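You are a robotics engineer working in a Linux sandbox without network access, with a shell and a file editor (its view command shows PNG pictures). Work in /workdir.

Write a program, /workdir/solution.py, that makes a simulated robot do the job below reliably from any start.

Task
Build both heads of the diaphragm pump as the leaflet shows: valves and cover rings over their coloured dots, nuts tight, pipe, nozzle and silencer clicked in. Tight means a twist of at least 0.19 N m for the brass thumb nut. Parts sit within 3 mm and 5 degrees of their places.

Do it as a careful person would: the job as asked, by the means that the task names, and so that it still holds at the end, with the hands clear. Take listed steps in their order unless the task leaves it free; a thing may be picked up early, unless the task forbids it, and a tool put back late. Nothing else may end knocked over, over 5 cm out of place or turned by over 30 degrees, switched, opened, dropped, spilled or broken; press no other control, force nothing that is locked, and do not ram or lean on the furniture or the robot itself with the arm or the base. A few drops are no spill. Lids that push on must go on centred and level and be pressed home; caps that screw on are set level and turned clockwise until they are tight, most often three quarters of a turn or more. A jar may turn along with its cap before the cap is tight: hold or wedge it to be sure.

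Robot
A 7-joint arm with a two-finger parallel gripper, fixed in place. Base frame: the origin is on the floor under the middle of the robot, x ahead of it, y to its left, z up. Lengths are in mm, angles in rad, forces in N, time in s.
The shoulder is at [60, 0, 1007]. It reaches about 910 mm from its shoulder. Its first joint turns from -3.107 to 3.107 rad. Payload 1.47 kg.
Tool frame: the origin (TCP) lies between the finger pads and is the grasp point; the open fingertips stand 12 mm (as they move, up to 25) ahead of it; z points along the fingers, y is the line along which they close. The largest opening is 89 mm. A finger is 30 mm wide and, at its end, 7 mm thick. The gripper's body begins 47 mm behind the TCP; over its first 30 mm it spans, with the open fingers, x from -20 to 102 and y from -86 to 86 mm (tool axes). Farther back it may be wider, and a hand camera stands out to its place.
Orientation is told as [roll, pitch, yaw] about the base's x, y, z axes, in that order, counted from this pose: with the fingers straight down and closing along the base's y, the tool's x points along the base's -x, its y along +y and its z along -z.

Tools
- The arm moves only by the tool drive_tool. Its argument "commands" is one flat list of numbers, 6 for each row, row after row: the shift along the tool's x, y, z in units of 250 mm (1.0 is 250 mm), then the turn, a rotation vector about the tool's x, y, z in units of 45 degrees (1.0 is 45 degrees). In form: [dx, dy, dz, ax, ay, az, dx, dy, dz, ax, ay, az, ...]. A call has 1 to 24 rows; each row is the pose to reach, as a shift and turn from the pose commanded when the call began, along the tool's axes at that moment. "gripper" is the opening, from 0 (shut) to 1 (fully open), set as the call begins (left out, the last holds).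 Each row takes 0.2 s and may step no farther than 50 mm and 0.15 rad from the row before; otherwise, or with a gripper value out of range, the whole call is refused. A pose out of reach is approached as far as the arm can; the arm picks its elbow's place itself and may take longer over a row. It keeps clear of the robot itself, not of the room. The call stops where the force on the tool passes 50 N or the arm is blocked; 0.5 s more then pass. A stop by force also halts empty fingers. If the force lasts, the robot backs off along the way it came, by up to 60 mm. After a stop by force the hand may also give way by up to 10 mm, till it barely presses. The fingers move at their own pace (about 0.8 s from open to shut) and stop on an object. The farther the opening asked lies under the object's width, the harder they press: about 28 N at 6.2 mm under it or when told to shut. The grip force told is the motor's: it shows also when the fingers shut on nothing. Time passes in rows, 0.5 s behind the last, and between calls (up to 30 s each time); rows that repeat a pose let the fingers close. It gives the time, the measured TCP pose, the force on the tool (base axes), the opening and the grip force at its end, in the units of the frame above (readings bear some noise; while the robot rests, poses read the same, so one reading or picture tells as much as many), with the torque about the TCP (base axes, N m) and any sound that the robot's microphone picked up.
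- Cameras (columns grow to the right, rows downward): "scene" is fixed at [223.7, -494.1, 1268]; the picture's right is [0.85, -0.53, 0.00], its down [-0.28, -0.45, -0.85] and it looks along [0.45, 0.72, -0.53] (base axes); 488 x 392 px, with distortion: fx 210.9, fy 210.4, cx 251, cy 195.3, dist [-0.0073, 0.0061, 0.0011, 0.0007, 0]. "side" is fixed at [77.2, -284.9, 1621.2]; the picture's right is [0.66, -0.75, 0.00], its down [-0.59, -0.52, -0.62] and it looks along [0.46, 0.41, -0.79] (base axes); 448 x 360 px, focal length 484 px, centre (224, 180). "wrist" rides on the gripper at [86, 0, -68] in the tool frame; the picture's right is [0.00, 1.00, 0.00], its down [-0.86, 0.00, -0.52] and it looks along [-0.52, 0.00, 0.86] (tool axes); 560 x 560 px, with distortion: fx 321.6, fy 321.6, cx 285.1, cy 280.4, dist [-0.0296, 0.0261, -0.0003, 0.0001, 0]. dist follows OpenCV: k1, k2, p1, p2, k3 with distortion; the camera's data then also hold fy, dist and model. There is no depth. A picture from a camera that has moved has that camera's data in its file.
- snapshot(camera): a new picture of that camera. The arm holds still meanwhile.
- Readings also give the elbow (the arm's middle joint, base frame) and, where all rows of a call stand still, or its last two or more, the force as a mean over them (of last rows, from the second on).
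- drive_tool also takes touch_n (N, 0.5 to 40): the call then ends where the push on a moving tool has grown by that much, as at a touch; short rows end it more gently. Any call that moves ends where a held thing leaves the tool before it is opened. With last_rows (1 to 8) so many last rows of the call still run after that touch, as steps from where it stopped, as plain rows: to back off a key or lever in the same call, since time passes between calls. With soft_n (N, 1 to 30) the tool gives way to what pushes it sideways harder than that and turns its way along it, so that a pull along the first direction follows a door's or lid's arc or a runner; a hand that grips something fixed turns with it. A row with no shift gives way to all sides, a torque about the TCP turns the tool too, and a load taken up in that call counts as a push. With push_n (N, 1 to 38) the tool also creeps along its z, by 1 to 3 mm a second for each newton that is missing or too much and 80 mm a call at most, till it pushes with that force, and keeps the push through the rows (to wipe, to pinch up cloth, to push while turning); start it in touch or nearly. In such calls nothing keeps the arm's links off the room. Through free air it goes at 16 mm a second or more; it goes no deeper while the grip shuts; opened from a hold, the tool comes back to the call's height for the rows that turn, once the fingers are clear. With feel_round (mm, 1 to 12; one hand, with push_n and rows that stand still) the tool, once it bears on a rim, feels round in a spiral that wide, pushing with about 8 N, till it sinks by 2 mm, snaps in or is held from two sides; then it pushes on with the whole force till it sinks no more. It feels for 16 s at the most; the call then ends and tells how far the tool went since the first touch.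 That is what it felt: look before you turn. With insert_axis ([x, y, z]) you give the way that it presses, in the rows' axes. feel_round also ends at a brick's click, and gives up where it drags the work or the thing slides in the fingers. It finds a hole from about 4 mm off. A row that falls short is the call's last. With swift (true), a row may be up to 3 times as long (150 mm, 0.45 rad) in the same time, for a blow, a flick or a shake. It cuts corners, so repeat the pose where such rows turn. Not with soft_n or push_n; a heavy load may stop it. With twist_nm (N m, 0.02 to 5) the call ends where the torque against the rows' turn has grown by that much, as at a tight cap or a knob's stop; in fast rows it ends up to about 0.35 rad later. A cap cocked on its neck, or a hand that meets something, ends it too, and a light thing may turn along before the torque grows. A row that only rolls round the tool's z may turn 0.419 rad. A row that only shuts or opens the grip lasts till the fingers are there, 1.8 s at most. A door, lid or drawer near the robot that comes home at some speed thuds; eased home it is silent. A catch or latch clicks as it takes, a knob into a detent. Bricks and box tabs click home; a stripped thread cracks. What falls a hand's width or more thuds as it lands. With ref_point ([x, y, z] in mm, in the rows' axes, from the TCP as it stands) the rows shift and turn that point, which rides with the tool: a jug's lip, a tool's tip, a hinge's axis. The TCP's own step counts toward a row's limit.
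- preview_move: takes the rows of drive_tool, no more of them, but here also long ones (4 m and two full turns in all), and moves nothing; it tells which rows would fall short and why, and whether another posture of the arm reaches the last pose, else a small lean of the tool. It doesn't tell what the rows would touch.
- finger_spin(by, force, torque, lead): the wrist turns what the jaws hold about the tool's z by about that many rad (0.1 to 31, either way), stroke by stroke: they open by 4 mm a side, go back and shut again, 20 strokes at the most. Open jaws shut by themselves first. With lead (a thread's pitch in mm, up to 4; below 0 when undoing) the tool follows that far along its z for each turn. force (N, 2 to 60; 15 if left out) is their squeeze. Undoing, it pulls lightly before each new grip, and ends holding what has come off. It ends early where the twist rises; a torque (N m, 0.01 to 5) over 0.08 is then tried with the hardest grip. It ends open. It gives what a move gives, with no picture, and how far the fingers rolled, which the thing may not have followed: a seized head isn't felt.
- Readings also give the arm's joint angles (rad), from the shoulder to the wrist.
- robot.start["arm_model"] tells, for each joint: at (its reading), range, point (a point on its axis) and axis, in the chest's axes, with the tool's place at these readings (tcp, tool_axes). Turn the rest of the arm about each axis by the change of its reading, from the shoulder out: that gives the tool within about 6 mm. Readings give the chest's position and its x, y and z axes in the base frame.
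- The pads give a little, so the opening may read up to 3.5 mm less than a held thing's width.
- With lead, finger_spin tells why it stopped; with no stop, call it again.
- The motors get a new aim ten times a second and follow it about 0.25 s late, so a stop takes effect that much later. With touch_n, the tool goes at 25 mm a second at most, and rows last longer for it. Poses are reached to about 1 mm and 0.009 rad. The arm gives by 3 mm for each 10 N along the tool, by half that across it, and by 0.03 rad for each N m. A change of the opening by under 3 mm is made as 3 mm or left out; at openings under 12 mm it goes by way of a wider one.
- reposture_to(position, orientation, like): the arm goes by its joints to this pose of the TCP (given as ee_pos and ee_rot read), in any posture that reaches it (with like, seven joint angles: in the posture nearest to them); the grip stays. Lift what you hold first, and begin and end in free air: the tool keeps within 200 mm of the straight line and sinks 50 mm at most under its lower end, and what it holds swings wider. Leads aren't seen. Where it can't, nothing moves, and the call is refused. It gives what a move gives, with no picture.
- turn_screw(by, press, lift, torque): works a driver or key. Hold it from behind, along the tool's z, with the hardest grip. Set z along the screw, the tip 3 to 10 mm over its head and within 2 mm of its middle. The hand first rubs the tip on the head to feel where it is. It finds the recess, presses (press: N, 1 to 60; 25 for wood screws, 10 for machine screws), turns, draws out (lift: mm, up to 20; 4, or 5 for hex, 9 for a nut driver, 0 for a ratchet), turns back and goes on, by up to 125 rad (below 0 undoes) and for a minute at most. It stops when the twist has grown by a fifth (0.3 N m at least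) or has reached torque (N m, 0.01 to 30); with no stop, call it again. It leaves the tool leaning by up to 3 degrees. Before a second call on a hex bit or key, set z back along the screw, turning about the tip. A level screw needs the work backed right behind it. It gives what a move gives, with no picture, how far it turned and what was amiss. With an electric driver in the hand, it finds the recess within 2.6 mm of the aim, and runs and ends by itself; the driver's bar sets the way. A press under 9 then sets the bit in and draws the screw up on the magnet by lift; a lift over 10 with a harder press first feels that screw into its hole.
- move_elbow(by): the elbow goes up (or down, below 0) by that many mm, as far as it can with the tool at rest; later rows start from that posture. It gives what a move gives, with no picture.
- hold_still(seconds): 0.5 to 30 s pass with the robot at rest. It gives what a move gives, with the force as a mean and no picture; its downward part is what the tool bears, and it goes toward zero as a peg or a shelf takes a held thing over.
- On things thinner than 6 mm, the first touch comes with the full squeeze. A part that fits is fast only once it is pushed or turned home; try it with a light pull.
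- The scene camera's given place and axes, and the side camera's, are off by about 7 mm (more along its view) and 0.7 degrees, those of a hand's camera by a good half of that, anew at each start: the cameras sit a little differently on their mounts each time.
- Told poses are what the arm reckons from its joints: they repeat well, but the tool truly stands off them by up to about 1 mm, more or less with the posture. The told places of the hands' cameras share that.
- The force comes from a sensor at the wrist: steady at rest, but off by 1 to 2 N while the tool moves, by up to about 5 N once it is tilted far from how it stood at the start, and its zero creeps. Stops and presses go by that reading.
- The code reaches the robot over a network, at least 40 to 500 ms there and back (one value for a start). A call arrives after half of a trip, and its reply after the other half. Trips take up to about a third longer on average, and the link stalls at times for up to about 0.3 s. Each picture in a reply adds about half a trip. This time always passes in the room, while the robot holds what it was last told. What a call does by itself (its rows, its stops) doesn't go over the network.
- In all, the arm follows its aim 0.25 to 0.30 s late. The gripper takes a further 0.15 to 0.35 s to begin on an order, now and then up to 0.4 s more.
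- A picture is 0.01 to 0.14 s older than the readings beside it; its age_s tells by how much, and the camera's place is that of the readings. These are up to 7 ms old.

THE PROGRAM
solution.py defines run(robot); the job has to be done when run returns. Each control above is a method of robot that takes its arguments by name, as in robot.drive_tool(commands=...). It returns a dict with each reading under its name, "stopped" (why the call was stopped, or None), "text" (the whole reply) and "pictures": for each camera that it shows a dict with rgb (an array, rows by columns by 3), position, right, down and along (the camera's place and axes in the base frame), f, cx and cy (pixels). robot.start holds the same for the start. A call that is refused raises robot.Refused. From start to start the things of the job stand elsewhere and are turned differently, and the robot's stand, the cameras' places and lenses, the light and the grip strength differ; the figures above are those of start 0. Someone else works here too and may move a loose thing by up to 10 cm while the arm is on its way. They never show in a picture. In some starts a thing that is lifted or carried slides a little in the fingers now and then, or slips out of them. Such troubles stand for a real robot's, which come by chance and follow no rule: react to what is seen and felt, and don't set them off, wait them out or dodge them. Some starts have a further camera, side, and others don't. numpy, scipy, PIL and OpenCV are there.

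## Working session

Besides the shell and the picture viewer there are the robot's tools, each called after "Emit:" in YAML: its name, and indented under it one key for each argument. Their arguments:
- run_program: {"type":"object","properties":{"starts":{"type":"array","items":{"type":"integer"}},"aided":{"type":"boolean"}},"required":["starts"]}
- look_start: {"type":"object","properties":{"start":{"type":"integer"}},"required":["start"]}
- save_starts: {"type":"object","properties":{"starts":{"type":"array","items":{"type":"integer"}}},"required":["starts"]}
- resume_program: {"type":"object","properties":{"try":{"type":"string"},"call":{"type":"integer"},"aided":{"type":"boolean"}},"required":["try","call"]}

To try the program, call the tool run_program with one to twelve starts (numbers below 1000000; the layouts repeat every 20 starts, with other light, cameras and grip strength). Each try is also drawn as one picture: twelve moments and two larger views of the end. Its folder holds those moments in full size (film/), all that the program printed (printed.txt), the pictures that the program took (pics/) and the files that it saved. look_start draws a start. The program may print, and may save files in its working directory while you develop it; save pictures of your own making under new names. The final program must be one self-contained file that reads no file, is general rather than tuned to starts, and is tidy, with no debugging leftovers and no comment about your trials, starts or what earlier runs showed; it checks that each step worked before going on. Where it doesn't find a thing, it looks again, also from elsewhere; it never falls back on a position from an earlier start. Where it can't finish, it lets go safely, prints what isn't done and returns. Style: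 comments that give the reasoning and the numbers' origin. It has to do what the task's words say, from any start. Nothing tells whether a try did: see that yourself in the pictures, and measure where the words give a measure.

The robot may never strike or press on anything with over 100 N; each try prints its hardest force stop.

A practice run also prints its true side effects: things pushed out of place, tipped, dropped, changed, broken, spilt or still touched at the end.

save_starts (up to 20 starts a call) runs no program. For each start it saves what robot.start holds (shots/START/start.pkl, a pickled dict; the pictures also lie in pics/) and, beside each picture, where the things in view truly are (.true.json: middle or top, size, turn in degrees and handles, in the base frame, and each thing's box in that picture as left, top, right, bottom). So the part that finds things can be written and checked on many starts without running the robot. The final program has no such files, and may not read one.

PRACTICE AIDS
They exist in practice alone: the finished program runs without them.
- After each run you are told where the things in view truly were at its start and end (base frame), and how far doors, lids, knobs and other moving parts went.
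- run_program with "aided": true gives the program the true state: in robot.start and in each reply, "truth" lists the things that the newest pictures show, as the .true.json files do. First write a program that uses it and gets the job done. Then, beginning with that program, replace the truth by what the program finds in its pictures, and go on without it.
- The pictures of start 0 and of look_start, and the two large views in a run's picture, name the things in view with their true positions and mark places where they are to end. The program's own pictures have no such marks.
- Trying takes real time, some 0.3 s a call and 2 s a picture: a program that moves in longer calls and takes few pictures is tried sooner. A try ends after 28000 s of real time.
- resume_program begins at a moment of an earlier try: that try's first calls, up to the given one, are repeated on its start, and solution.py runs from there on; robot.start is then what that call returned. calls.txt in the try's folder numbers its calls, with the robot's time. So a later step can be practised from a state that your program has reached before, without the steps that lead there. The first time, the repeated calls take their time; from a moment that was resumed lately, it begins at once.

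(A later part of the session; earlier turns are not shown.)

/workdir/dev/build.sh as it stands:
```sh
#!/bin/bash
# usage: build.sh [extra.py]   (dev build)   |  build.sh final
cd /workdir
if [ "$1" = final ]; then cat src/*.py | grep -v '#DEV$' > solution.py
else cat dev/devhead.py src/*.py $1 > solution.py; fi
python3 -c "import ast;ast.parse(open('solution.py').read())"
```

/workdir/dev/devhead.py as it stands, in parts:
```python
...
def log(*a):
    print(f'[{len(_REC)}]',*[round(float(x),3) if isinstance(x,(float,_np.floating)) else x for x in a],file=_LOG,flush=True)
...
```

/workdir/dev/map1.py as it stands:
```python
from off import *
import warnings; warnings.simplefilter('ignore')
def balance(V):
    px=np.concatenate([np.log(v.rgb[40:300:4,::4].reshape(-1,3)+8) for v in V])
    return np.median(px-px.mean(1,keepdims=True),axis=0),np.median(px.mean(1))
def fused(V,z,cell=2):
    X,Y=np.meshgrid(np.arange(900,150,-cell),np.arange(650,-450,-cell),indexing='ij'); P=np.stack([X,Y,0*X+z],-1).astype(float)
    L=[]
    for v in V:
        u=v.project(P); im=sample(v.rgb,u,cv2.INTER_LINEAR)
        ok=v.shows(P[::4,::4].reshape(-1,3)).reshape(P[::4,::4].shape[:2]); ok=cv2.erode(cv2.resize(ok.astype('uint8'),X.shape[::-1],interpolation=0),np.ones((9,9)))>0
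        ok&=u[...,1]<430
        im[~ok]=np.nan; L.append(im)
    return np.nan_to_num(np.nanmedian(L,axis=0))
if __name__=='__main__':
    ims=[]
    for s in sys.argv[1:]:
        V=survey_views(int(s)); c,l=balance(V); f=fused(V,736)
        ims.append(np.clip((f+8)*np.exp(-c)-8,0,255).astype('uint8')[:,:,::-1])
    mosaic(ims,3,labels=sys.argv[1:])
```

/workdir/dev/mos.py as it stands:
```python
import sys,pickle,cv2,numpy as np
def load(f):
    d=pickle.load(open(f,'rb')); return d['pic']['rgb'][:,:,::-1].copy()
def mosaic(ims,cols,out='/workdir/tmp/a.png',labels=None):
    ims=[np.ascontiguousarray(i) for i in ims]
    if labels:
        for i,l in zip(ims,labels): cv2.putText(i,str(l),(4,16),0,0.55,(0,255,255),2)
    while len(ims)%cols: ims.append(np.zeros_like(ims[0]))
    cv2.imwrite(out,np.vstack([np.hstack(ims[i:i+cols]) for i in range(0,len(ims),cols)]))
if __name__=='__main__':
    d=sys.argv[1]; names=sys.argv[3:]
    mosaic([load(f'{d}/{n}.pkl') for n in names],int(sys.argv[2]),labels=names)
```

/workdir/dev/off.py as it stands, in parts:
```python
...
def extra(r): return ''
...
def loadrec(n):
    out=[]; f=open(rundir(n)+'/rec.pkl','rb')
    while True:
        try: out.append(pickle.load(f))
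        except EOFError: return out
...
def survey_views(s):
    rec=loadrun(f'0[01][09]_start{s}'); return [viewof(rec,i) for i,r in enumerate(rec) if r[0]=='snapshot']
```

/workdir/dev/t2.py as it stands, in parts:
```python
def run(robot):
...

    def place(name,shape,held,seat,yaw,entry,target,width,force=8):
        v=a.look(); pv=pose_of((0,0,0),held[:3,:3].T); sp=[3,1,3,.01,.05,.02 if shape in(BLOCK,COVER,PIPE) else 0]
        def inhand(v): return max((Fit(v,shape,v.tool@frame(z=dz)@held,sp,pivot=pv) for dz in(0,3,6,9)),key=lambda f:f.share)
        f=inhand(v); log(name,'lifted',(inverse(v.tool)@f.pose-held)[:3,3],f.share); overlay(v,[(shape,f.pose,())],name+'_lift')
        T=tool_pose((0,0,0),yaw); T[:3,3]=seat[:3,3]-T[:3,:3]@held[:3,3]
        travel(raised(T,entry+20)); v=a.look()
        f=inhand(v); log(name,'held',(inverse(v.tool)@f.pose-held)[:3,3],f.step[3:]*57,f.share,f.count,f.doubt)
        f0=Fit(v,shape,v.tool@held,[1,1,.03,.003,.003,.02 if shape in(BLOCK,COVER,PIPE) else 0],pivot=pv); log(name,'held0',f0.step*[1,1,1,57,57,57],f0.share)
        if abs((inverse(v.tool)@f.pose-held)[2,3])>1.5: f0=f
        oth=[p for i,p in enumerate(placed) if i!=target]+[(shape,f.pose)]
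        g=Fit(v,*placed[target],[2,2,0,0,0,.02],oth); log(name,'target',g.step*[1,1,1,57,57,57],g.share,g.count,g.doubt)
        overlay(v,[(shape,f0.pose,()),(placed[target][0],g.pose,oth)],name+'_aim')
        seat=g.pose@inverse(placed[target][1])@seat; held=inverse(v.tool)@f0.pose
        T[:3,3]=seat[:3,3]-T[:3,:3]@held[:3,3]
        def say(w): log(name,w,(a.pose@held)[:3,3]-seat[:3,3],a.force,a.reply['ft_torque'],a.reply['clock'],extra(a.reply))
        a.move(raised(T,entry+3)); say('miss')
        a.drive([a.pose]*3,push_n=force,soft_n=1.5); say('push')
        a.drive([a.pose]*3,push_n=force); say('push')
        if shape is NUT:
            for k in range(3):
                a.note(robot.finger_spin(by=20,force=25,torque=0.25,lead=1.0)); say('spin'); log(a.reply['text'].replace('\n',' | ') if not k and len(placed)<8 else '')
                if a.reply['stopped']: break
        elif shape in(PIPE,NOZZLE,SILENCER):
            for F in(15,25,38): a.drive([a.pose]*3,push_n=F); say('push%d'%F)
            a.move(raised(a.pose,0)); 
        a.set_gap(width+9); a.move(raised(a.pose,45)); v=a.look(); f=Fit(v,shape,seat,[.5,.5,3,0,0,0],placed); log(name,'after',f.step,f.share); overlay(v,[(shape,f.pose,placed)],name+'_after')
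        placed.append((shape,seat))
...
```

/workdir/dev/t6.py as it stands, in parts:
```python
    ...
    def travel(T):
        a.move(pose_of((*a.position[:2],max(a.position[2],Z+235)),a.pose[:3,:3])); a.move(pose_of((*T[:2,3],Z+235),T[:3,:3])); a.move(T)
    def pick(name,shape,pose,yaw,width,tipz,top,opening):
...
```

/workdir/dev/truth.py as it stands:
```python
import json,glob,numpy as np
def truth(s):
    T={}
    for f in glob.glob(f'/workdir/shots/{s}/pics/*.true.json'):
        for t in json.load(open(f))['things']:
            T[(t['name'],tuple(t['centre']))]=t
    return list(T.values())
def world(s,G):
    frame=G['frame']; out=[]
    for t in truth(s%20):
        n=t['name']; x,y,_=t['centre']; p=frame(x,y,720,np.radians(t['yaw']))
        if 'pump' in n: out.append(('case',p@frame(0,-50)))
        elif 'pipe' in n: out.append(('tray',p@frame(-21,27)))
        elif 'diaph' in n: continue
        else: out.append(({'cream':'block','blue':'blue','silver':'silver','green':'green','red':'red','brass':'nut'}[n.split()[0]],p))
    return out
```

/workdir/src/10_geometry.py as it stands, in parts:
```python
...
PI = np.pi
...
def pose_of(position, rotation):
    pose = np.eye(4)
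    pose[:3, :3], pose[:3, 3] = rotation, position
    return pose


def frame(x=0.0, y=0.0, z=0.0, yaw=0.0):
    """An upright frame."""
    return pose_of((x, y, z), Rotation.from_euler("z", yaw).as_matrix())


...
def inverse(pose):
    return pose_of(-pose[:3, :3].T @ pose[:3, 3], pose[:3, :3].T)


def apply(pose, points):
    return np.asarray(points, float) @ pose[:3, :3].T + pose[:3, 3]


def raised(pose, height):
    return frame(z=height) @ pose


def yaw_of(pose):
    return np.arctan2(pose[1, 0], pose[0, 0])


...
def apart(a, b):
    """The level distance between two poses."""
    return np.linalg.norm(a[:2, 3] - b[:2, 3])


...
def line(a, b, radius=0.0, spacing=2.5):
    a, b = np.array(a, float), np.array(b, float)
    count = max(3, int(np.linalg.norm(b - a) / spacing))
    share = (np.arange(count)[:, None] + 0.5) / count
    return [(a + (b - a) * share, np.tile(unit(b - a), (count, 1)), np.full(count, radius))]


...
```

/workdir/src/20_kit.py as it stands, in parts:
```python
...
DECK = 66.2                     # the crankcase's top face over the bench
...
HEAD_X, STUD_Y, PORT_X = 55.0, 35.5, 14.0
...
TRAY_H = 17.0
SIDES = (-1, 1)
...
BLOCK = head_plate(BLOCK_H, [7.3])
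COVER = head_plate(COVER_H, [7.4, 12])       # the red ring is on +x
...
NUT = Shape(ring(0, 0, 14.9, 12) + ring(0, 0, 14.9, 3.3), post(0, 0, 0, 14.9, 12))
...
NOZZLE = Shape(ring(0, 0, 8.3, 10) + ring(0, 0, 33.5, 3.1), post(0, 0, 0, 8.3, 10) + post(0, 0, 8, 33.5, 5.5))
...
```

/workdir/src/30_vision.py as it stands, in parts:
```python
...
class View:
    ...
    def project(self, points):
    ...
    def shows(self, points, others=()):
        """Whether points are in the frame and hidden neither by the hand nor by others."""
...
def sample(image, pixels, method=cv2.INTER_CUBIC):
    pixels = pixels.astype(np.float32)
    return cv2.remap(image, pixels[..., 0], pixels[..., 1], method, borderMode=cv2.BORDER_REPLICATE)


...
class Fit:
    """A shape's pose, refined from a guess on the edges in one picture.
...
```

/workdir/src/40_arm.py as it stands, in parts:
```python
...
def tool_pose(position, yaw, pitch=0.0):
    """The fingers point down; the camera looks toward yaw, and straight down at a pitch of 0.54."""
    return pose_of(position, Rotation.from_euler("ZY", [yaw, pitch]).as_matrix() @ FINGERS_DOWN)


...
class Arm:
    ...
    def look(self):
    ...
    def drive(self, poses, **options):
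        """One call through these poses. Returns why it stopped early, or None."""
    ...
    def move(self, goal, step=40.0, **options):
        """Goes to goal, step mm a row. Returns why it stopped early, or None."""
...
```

View /workdir/tmp/a.png

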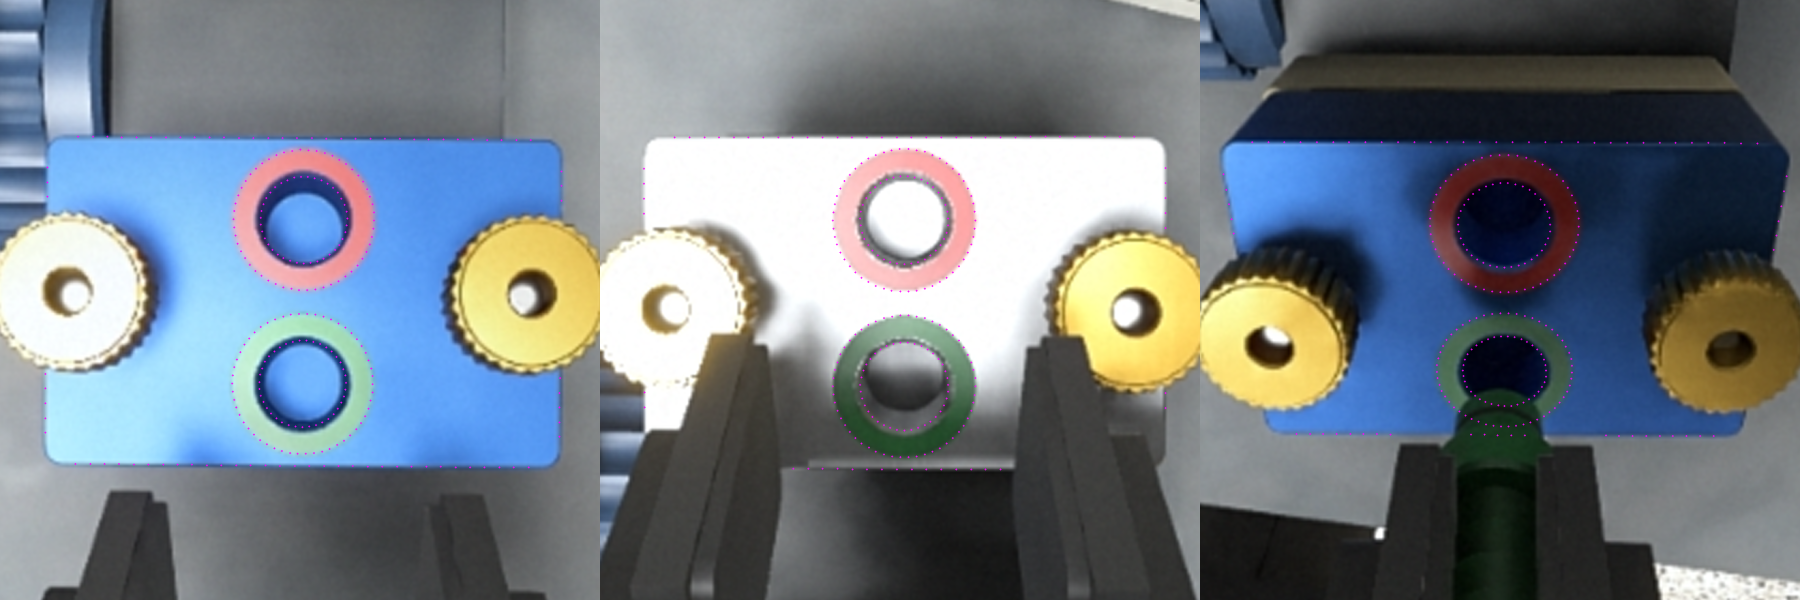

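```bash
cd /workdir; python3 - <<'E'
s=open('dev/t2.py').read()
head=s[:s.index('    def place')]
body='''
    def trial(name,shape,held,seat,yaw,target,offs,final=False):
        pv=pose_of((0,0,0),held[:3,:3].T); entry=13
        T=tool_pose((0,0,0),yaw); T[:3,3]=seat[:3,3]-T[:3,:3]@held[:3,3]
        if apart(a.pose,T)>200: travel(raised(T,30))
        a.move(raised(T,30)); a.move(raised(T,entry+10)); a.drive([a.pose]*2); v=a.look()
        f0=Fit(v,shape,v.tool@held,[1,1,.03,.003,.003,0],pivot=pv)
        oth=[p for i,p in enumerate(placed) if i!=target]+[(shape,f0.pose)]
        g=Fit(v,*placed[target],[2,2,0,0,0,.02],oth); log(name,'fits',f0.step[:3],f0.share,g.step*[1,1,1,57,57,57],g.share)
        seat=g.pose@inverse(placed[target][1])@seat; held=inverse(v.tool)@f0.pose
        T[:3,3]=seat[:3,3]-T[:3,:3]@held[:3,3]
        zero=a.force.copy()
        def say(w): log(name,w,(a.pose@held)[:3,3]-seat[:3,3],a.force-zero,extra(a.reply))
        for o in offs:
            O=frame(*o)@T
            a.move(raised(O,entry+1.5)); a.move(raised(O,entry+1.5)); say('at %s'%(o,))
            st=a.move(raised(O,2),step=1.5,touch_n=3); a.drive([a.pose]*2); say('   stop')
        if final:
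            for F in(10,15,20,25,30,35):
                f=a.force-zero
                a.drive([frame(*(0.2*f[:2]),0)@a.pose]*4,push_n=F); say('push%d'%F)
            a.look()
        else: a.move(raised(T,30),step=3)
    cy=yaw_of(case)
    placed+=[(BLOCK,case@frame(s*HEAD_X,0,DECK)) for s in SIDES]+[(COVER,case@frame(s*HEAD_X,0,DECK+24)) for s in SIDES]
    placed+=[(NUT,case@frame(s*HEAD_X,t*STUD_Y,DECK+52)) for s in SIDES for t in SIDES]
    Zc=DECK+52
    h=pick('noz',NOZZLE,tray@frame(62,28,TRAY_H),PI,11,10,34,24)
    trial('noz+41',NOZZLE,h,case@frame(41,0,Zc),cy+PI,4,[(-.4,0),(-1,0),(.5,0)])
    trial('noz-69',NOZZLE,h,case@frame(-69,0,Zc),cy+PI,3,[(-.4,0),(-1.3,0),(-2,0),(.5,0),(-.5,.8),(-.5,-.8)])
    trial('noz-69q',NOZZLE,h,case@frame(-69,0,Zc),cy+PI/2,3,[(-.4,0),(-1.2,0)])
    trial('noz-69',NOZZLE,h,case@frame(-69,0,Zc),cy+PI,3,[(-.6,0)],True)
'''
open('dev/t6.py','w').write(head+body)
E
dev/build.sh dev/t6.py
```

```text
(no output)
```

Emit:
resume_program:
  try: "runs/008_start1"
  call: 305

```text
start 1: the program ran to its end; ended at 1239 s after 87 calls; force stops 0; side effects: dp nozzle is still touched; picture: runs/014_start1/film.png
truly, at the start (base frame, mm): pump crankcase middle [461.0, -58.0, 784.0], turned 10.0 degrees; black diaphragm middle [528.0, 257.0, 736.0], turned -90.0 degrees; cream valve block middle [323.0, -260.0, 732.0], turned 5.0 degrees; green check valve middle [405.0, 187.0, 730.0], turned -120.0 degrees; red check valve middle [351.0, 87.0, 730.0], turned -10.0 degrees; blue head cover middle [492.0, -326.0, 734.0], turned -111.0 degrees; black diaphragm middle [528.0, 193.0, 736.0], turned -90.0 degrees; cream valve block middle [304.0, -88.0, 732.0], turned 178.0 degrees; green check valve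 middle [337.0, 188.0, 730.0], turned 90.0 degrees; red check valve middle [287.0, -8.0, 730.0], turned -11.0 degrees; silver head cover middle [477.0, -224.0, 734.0], turned -97.0 degrees; brass thumb nut middle [654.0, 244.0, 727.0], turned 161.0 degrees; brass thumb nut middle [608.0, 150.0, 727.0], turned -106.0 degrees; brass thumb nut middle [401.0, 251.0, 727.0], turned -159.0 degrees; brass thumb nut middle [297.0, 168.0, 727.0], turned -117.0 degrees; copper bridge pipe middle [473.0, 174.0, 751.0], turned -90.0 degrees
truly, at the end (base frame, mm): pump crankcase middle [461.0, -58.0, 784.0], turned 10.0 degrees; cream valve block middle [416.0, -117.0, 798.0], turned 10.0 degrees; blue head cover middle [416.0, -117.0, 824.0], turned 10.0 degrees; cream valve block middle [524.0, -98.0, 798.0], turned -171.0 degrees; silver head cover middle [524.0, -99.0, 824.0], turned 10.0 degrees; brass thumb nut middle [530.0, -133.0, 845.0], turned 167.0 degrees; brass thumb nut middle [410.0, -82.0, 845.0], turned -96.0 degrees; brass thumb nut middle [422.0, -152.0, 845.0], turned 98.0 degrees; brass thumb nut middle [518.0, -63.0, 845.0], turned 128.0 degrees; copper bridge pipe middle [473.0, 174.0, 751.0], turned -90.0 degrees; green inlet nozzle middle [402.0, -119.0, 848.0], turned -80.0 degrees; red exhaust silencer middle [473.0, 257.0, 752.0], turned -90.0 degrees; diaphragm pump leaflet middle [711.0, -107.0, 853.0], turned -94.0 degrees; grey parts holder middle [500.0, 195.0, 728.0], turned -90.0 degrees
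```

```bash
cd /workdir; grep -E "\] (pipe|noz|sil)" runs/014_start1/log.txt | cut -c1-130
```

```text
[6] noz seen [ 0.01  0.14 -0.   -0.    0.   -0.  ] 0.922 64 [0.09 0.11 0.01 0.   0.   0.  ]
[17] noz+41 fits [0.09 0.04 0.  ] 0.884 [-0.32 -0.58 -0.   -0.   -0.    0.35] 0.907
[19] noz+41 at (-0.4, 0) [-0.1   0.02 14.38] [0.1 0.  0. ] 
[21] noz+41    stop [-0.2   0.12  1.48] [ 0.1  0.2 -0.1] 
[23] noz+41 at (-1, 0) [-1.4  -0.28 14.18] [-0.1  0.1 -0.1] 
[25] noz+41    stop [-0.5  -0.08  2.68] [ 0.4  0.2 -0.1] 
[27] noz+41 at (0.5, 0) [ 0.9   0.12 14.38] [ 0.2  0.1 -0.2] 
[29] noz+41    stop [ 0.1  -0.08  2.08] [-0.1  0.2  0. ] 
[34] noz-69 fits [-0.13  0.08 -0.  ] 0.895 [-0.13 -0.17  0.    0.    0.    0.2 ] 0.817
[36] noz-69 at (-0.4, 0) [ 0.02  0.68 14.47] [ 0.   0.2 -0.1] 
[38] noz-69    stop [ 0.42  0.28 11.47] [ 0.1 -0.2 -0.2] 
[40] noz-69 at (-1.3, 0) [-2.02 -0.13 14.67] [ 0.  -0.1 -0.4] 
[42] noz-69    stop [-0.62 -0.43 10.87] [ 0.2 -0.4  0.3] 
[44] noz-69 at (-2, 0) [-1.65  0.06 13.97] [-0.1 -0.2 -0.2] 
[46] noz-69    stop [-1.7  -0.08 11.57] [ 1.7 -0.3  0.5] 
[48] noz-69 at (0.5, 0) [ 0.32 -0.17 14.46] [ 0.   0.1 -0.4] 
[50] noz-69    stop [ 0.22 -0.17 11.16] [ 0.2 -0.2 -0.3] 
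[52] noz-69 at (-0.5, 0.8) [-0.08 -0.07 14.46] [ 0.2  0.2 -0.2] 
[54] noz-69    stop [-0.08  0.43 11.26] [-0.7 -0.4  0.7] 
[56] noz-69 at (-0.5, -0.8) [ 0.32 -0.33 14.67] [-0.1 -0.1 -0.5] 
[58] noz-69    stop [-0.09 -0.53 11.26] [-0.1  0.  -0.3] 
[63] noz-69q fits [-0.14  0.07 -0.  ] 0.981 [-0.12 -0.38  0.    0.   -0.   -0.18] 0.878
[65] noz-69q at (-0.4, 0) [-0.2   0.2  14.52] [ 0.2  0.2 -0.2] 
[67] noz-69q    stop [-0.5   0.1  11.32] [-0.2  0.1  0.1] 
[69] noz-69q at (-1.2, 0) [-1.71  0.29 14.22] [0.2 0.2 0.1] 
[71] noz-69q    stop [-1.02  0.66 11.22] [ 0.7 -0.3  0.6] 
[76] noz-69 fits [-0.19  0.08 -0.  ] 0.918 [ 0.05 -0.36 -0.    0.   -0.   -0.02] 0.839
[78] noz-69 at (-0.6, 0) [-0.8   0.61 13.99] [0.1 0.2 0. ] 
[80] noz-69    stop [-0.8  -0.19 11.09] [ 0.1  0.3 -0.2] 
[81] noz-69 push10 [-0.34  0.    8.49] [-5.6 -0.1 10.9] 
[82] noz-69 push15 [-0.73 -0.28  5.48] [-5.1  0.9 13.9] 
[83] noz-69 push20 [-0.75 -0.24  4.78] [-6.1  1.4 19.9] 
[84] noz-69 push25 [-0.31 -0.25  4.08] [-7.   1.2 24.9] 
[85] noz-69 push30 [-0.36 -0.34 -0.53] [-2.2  1.3 22.8] heard: snap
[86] noz-69 push35 [-0.36 -0.34 -0.53] [-9.2  3.4 36.8] 
```

```bash
cd /workdir/dev; python3 - <<'E'
from off import *
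from truth import *
from map1 import *
st=pickle.load(open('../shots/0/start.pkl','rb')); m=st['arm_model']
print({k:v for k,v in m.items() if k!='joints'})
for j in m['joints']: print(j)
rec=loadrec(14); print([ (r[2].keys(),r[2]['text'][-300:]) for r in rec if 'heard' in r[2]['text']])
def ref(V):
    px=np.concatenate([np.log(v.rgb[:400:6,::6].reshape(-1,3)+8) for v in V]); m=np.median(px,0)
    for _ in range(4):
        d=px-m; d=np.linalg.norm(d-0.8*d.mean(1,keepdims=True),axis=1); m=np.median(px[d<np.percentile(d,30)],0)
    return m
acc={}
for s in range(20,40):
    V=survey_views(s); r=ref(V); print(s,np.exp(r).round(),end='; ')
    for n,p in world(s,globals()):
        z={'case':70,'tray':20,'block':24,'blue':28,'silver':28}.get(n,14); h={'case':160,'tray':110,'block':55,'blue':55,'silver':55}.get(n,24)
        g=np.linspace(-h,h,120); X,Y=np.meshgrid(g,-g); P=apply(p,np.stack([X,Y,0*X+z],-1)); L=[]
        for v in V:
            if v.shows(apply(p,[[0,0,z],[20,20,z],[-20,-20,z],[20,-20,z],[-20,20,z]])).all() and v.project(p[:3,3])[1]<400: L.append(np.log(sample(v.rgb,v.project(P),cv2.INTER_LINEAR)+8)-r)
        if L: acc.setdefault(n,[]).append(np.median(L,0))
ims=[]
for n,L in acc.items():
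    M=np.median(L,0); ims.append(cv2.resize(np.clip(np.exp(M)*128,0,255).astype('uint8')[:,:,::-1],(300,300)))
    acc[n]=M
pickle.dump(acc,open('../tmp/tpl.pkl','wb'))
mosaic(ims,4,labels=list(acc))
def at(n,x,y):
    h={'case':160,'tray':110,'block':55,'blue':55,'silver':55}.get(n,24); print('\n',n,x,y,(np.exp(acc[n][int(59.5-y/h*59.5),int(59.5+x/h*59.5)])*100).round(),end='')
for a in [('case',30,90),('case',0,90),('case',0,135),('case',0,0),('case',55,7),('tray',0,0),('tray',-62,28),('tray',-44,28),('tray',62,28),('tray',-62,-27),('tray',21,-27),('block',0,22),('block',14,0),('blue',15,28),('blue',24,0),('blue',-24,0),('blue',14,0),('silver',15,28),('silver',24,0),('silver',-24,0),('silver',14,0),('green',0,0),('green',4,0),('red',0,0),('red',4,0),('nut',0,0),('nut',7,0)]: at(*a)
E
```

```text
{'at': [1.33116, -0.22113, 0.01553, 2.18445, 0.00367, 1.17653, -1.79839], 'range': [[-3.05433, 3.05433], [-2.02458, 2.05949], [-3.05433, 3.05433], [-0.05236, 3.15905], [-3.05433, 3.05433], [-1.65806, 3.10669], [-3.05433, 3.05433]], 'point': [[60.0, 0.0, 0.0], [60.0, 0.0, 0.0], [44.8, -62.4, 285.9], [56.1, -12.5, 297.4], [133.4, 324.9, 238.0], [133.4, 324.9, 238.0], [150.4, 399.1, 141.1]], 'axis': [[0.0, 0.0, 1.0], [-0.9714, 0.2373, 0.0], [-0.052, -0.213, 0.9757], [-0.9749, 0.2226, -0.0034], [0.207, 0.9004, -0.3826], [-0.9746, 0.224, -0.0001], [0.0004, 0.0016, -1.0]], 'slides': [False, False, False, False, False, False, False], 'tcp': [150.5, 399.4, -8.7], 'tool_axes': [[-1.0, -0.0016, -0.0004], [-0.0016, 1.0, 0.0016], [0.0004, 0.0016, -1.0]]}Traceback (most recent call last):
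  File "<stdin>", line 6, in <module>
KeyError: 'joints'
```

View /workdir/tmp/a.png

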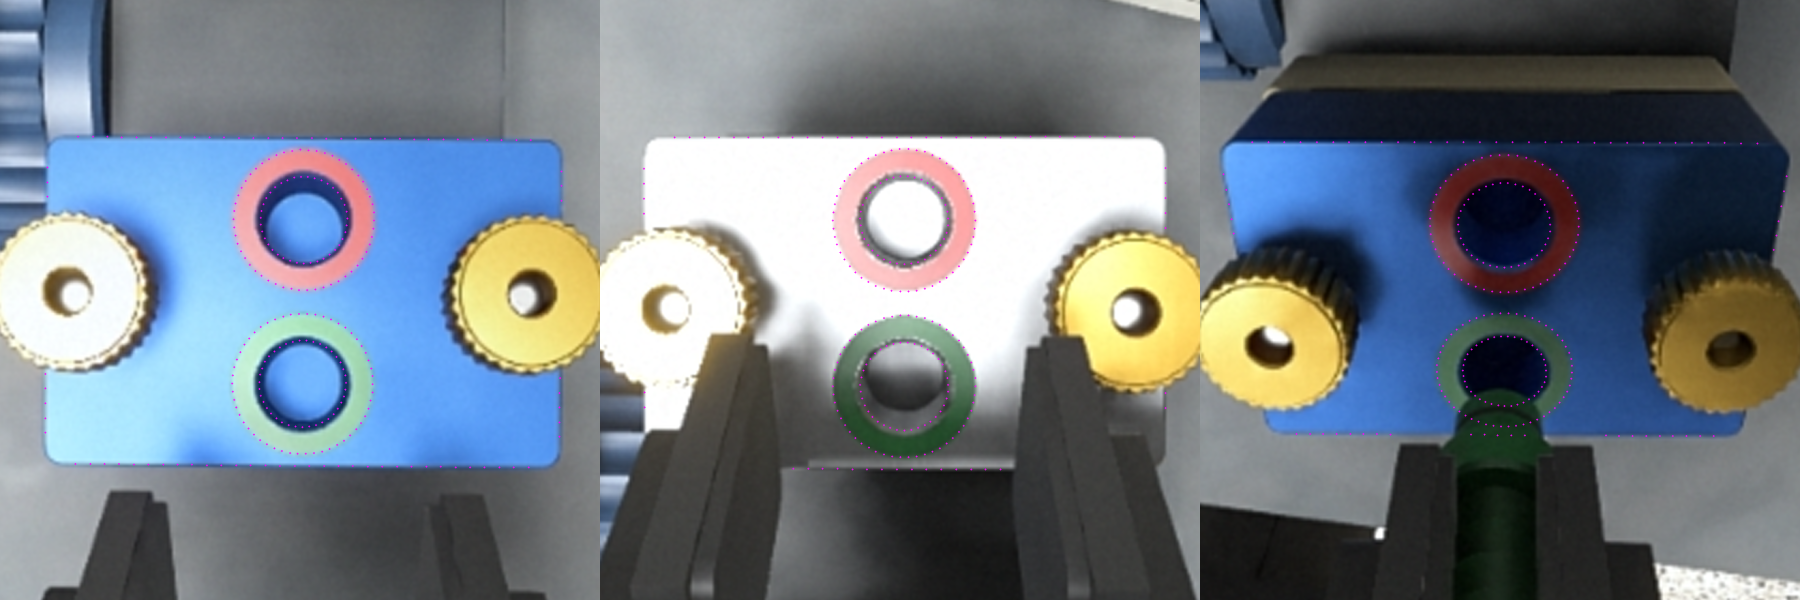

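```bash
cd /workdir/dev; cat > col.py <<'E'
from off import *
from truth import *
rec=loadrec(14); print([ (list(r[2].keys()),r[2]['text'][-100:]) for r in rec if 'heard' in r[2]['text']])
def ref(V):
    px=np.concatenate([np.log(v.rgb[:400:6,::6].reshape(-1,3)+8) for v in V]); m=np.median(px,0)
    for _ in range(4):
        d=px-m; d=np.linalg.norm(d-0.8*d.mean(1,keepdims=True),axis=1); m=np.median(px[d<np.percentile(d,30)],0)
    return m
acc={}
H={'case':160,'tray':110,'block':55,'blue':55,'silver':55}
for s in range(20,40):
    V=survey_views(s); r=ref(V); print(s,np.exp(r).round(),end='; ')
    for n,p in world(s,globals()):
        z={'case':70,'tray':20,'block':24,'blue':28,'silver':28}.get(n,14); h=H.get(n,24)
        g=np.linspace(-h,h,120); X,Y=np.meshgrid(g,-g); P=apply(p,np.stack([X,Y,0*X+z],-1)); L=[]
        for v in V:
            if v.shows(apply(p,[[0,0,z],[20,20,z],[-20,-20,z],[20,-20,z],[-20,20,z]])).all() and v.project(p[:3,3])[1]<400: L.append(np.log(sample(v.rgb,v.project(P),cv2.INTER_LINEAR)+8)-r)
        if L: acc.setdefault(n,[]).append(np.median(L,0))
ims=[]
for n,L in acc.items():
    M=np.median(L,0); ims.append(cv2.resize(np.clip(np.exp(M)*128,0,255).astype('uint8')[:,:,::-1],(300,300)))
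    acc[n]=M
mosaic(ims,4,labels=list(acc))
def at(n,x,y):
    h=H.get(n,24); print(n,x,y,(np.exp(acc[n][int(59.5-y/h*59.5),int(59.5+x/h*59.5)])*100).round(),end='; ')
print()
for a in [('case',30,90),('case',0,90),('case',0,135),('case',0,0),('case',55,7),('tray',0,0),('tray',-62,28),('tray',-44,28),('tray',62,28),('tray',-62,-27),('tray',21,-27),('block',0,22),('block',14,0),('blue',15,28),('blue',24,0),('blue',-24,0),('blue',14,0),('silver',15,28),('silver',24,0),('silver',-24,0),('silver',14,0),('green',0,0),('green',4,0),('red',0,0),('red',4,0),('nut',0,0),('nut',7,0)]: at(*a)
E
python3 col.py
```

```text
[(['stopped', 'text', 'clock', 'ee_pos', 'ee_rot', 'contact_force', 'mean force', 'ft_torque', 'finger_gap', 'grasp_force', 'joint angles', 'elbow', "joints allow a turn about the tool's z of", 'chest position', 'chest axes', 'heard', 'stops so far', 'pictures'], '0004], [0.0, 1.0, -0.0001], [-0.0004, 0.0001, 1.0]]\nheard: snap\nstops so far: 1, the hardest at 50 N')]
20 [109. 111. 117.]; 21 [127. 128. 130.]; 22 [124. 126. 123.]; 23 [131. 131. 131.]; 24 [159. 167. 177.]; 25 [120. 130. 132.]; 26 [131. 129. 127.]; 27 [141. 140. 133.]; 28 [133. 139. 141.]; 29 [138. 142. 138.]; 30 [121. 125. 121.]; 31 [144. 143. 136.]; 32 [118. 127. 131.]; 33 [131. 134. 127.]; 34 [132. 139. 138.]; 35 [130. 135. 137.]; 36 [130. 125. 120.]; 37 [164. 162. 156.]; 38 [114. 118. 122.]; 39 [127. 127. 130.]; 
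case 30 90 [52. 63. 75.]; case 0 90 [74. 74. 74.]; case 0 135 [73. 73. 76.]; case 0 0 [87. 87. 90.]; case 55 7 [116. 115. 114.]; tray 0 0 [122. 123. 123.]; tray -62 28 [134. 131. 126.]; tray -44 28 [55. 54. 54.]; tray 62 28 [44. 77. 49.]; tray -62 -27 [66. 36. 36.]; tray 21 -27 [113.  98.  91.]; block 0 22 [180. 169. 144.]; block 14 0 [113. 105.  88.]; blue 15 28 [ 46.  78. 129.]; blue 24 0 [102.  74.  87.]; blue -24 0 [58. 88. 99.]; blue 14 0 [50. 58. 93.]; silver 15 28 [148. 147. 146.]; silver 24 0 [133.  99.  99.]; silver -24 0 [118. 133. 120.]; silver 14 0 [117.  97.  98.]; green 0 0 [ 92. 121.  95.]; green 4 0 [ 81. 102.  83.]; red 0 0 [142.  85.  82.]; red 4 0 [132.  81.  80.]; nut 0 0 [116.  98.  48.]; nut 7 0 [152. 125.  67.]; 
```

View /workdir/tmp/a.png

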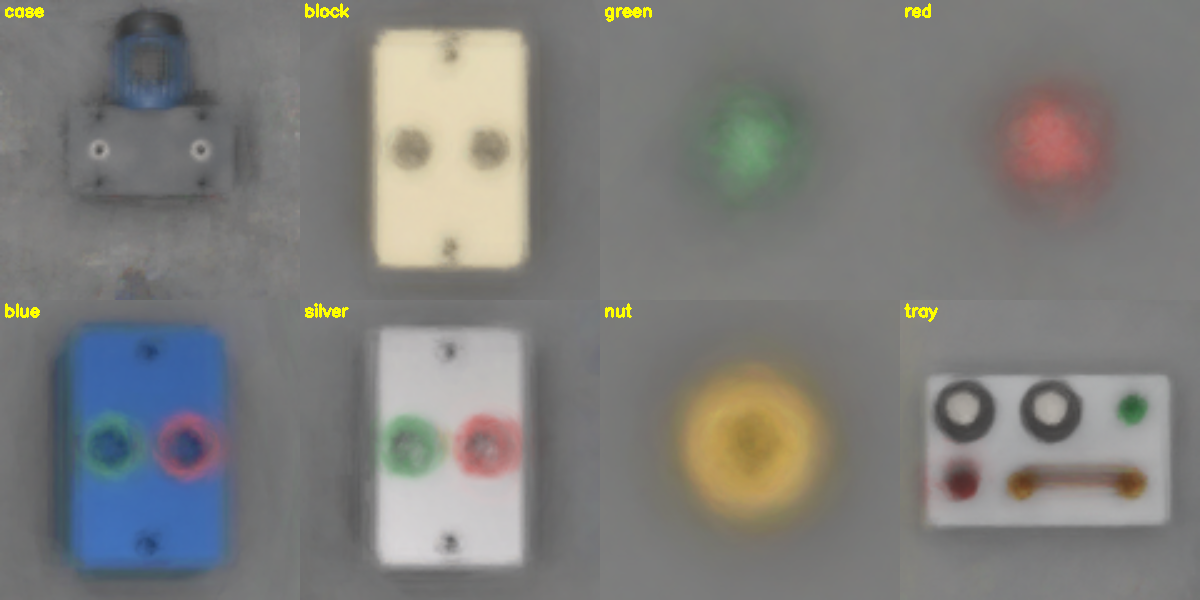

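```bash
cd /workdir/dev; python3 - <<'E'
from off import *
from truth import *
V=survey_views(21); L=frame(711,-107,720,np.radians(-94)); ims=[]
for z in(0,266):
    X,Y=np.meshgrid(np.arange(-270,270,1.),np.arange(130,-130,-1.)); P=apply(L,np.stack([X,Y,0*X+z],-1))
    im=np.mean([sample(V[i].rgb,V[i].project(P)) for i in ((1,4,5) if z==0 else (4,))],0).clip(0,255).astype('uint8')[:,:,::-1].copy()
    for k in range(-250,251,50): cv2.putText(im,str(k),(k+262,250),0,.35,(0,0,255)); cv2.line(im,(k+270,252),(k+270,260),(0,0,255))
    for k in range(-100,101,20): cv2.putText(im,str(k),(10,134-k),0,.35,(0,0,255)); cv2.line(im,(0,130-k),(8,130-k),(0,0,255))
    ims.append(im)
top=np.hstack(ims); ims=[]
for s in range(20,40):
    V=survey_views(s); p=[p for n,p in world(s,globals()) if n=='case'][0]
    X,Z=np.meshgrid(np.arange(-90,90,1.),np.arange(68,0,-1.)); P=apply(p,np.stack([X,0*X-46,Z],-1))
    def q(v):
        e=apply(inverse(p),v.eye); return -e[1]/np.linalg.norm(e)*v.shows(apply(p,[[x,-47,40] for x in(-70,-40,40,70)])).mean()**3
    v=max(V,key=q); im=(np.clip(sample(v.rgb,v.project(P))/255*1.5,0,1)**.7*255).astype('uint8')[:,:,::-1]; ims.append(cv2.resize(im,(216,82)))
mosaic(ims,5,labels=range(20,40)); cv2.imwrite('../tmp/a.png',np.vstack([top,cv2.imread('../tmp/a.png')]))
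E
```

```text
(no output)
```

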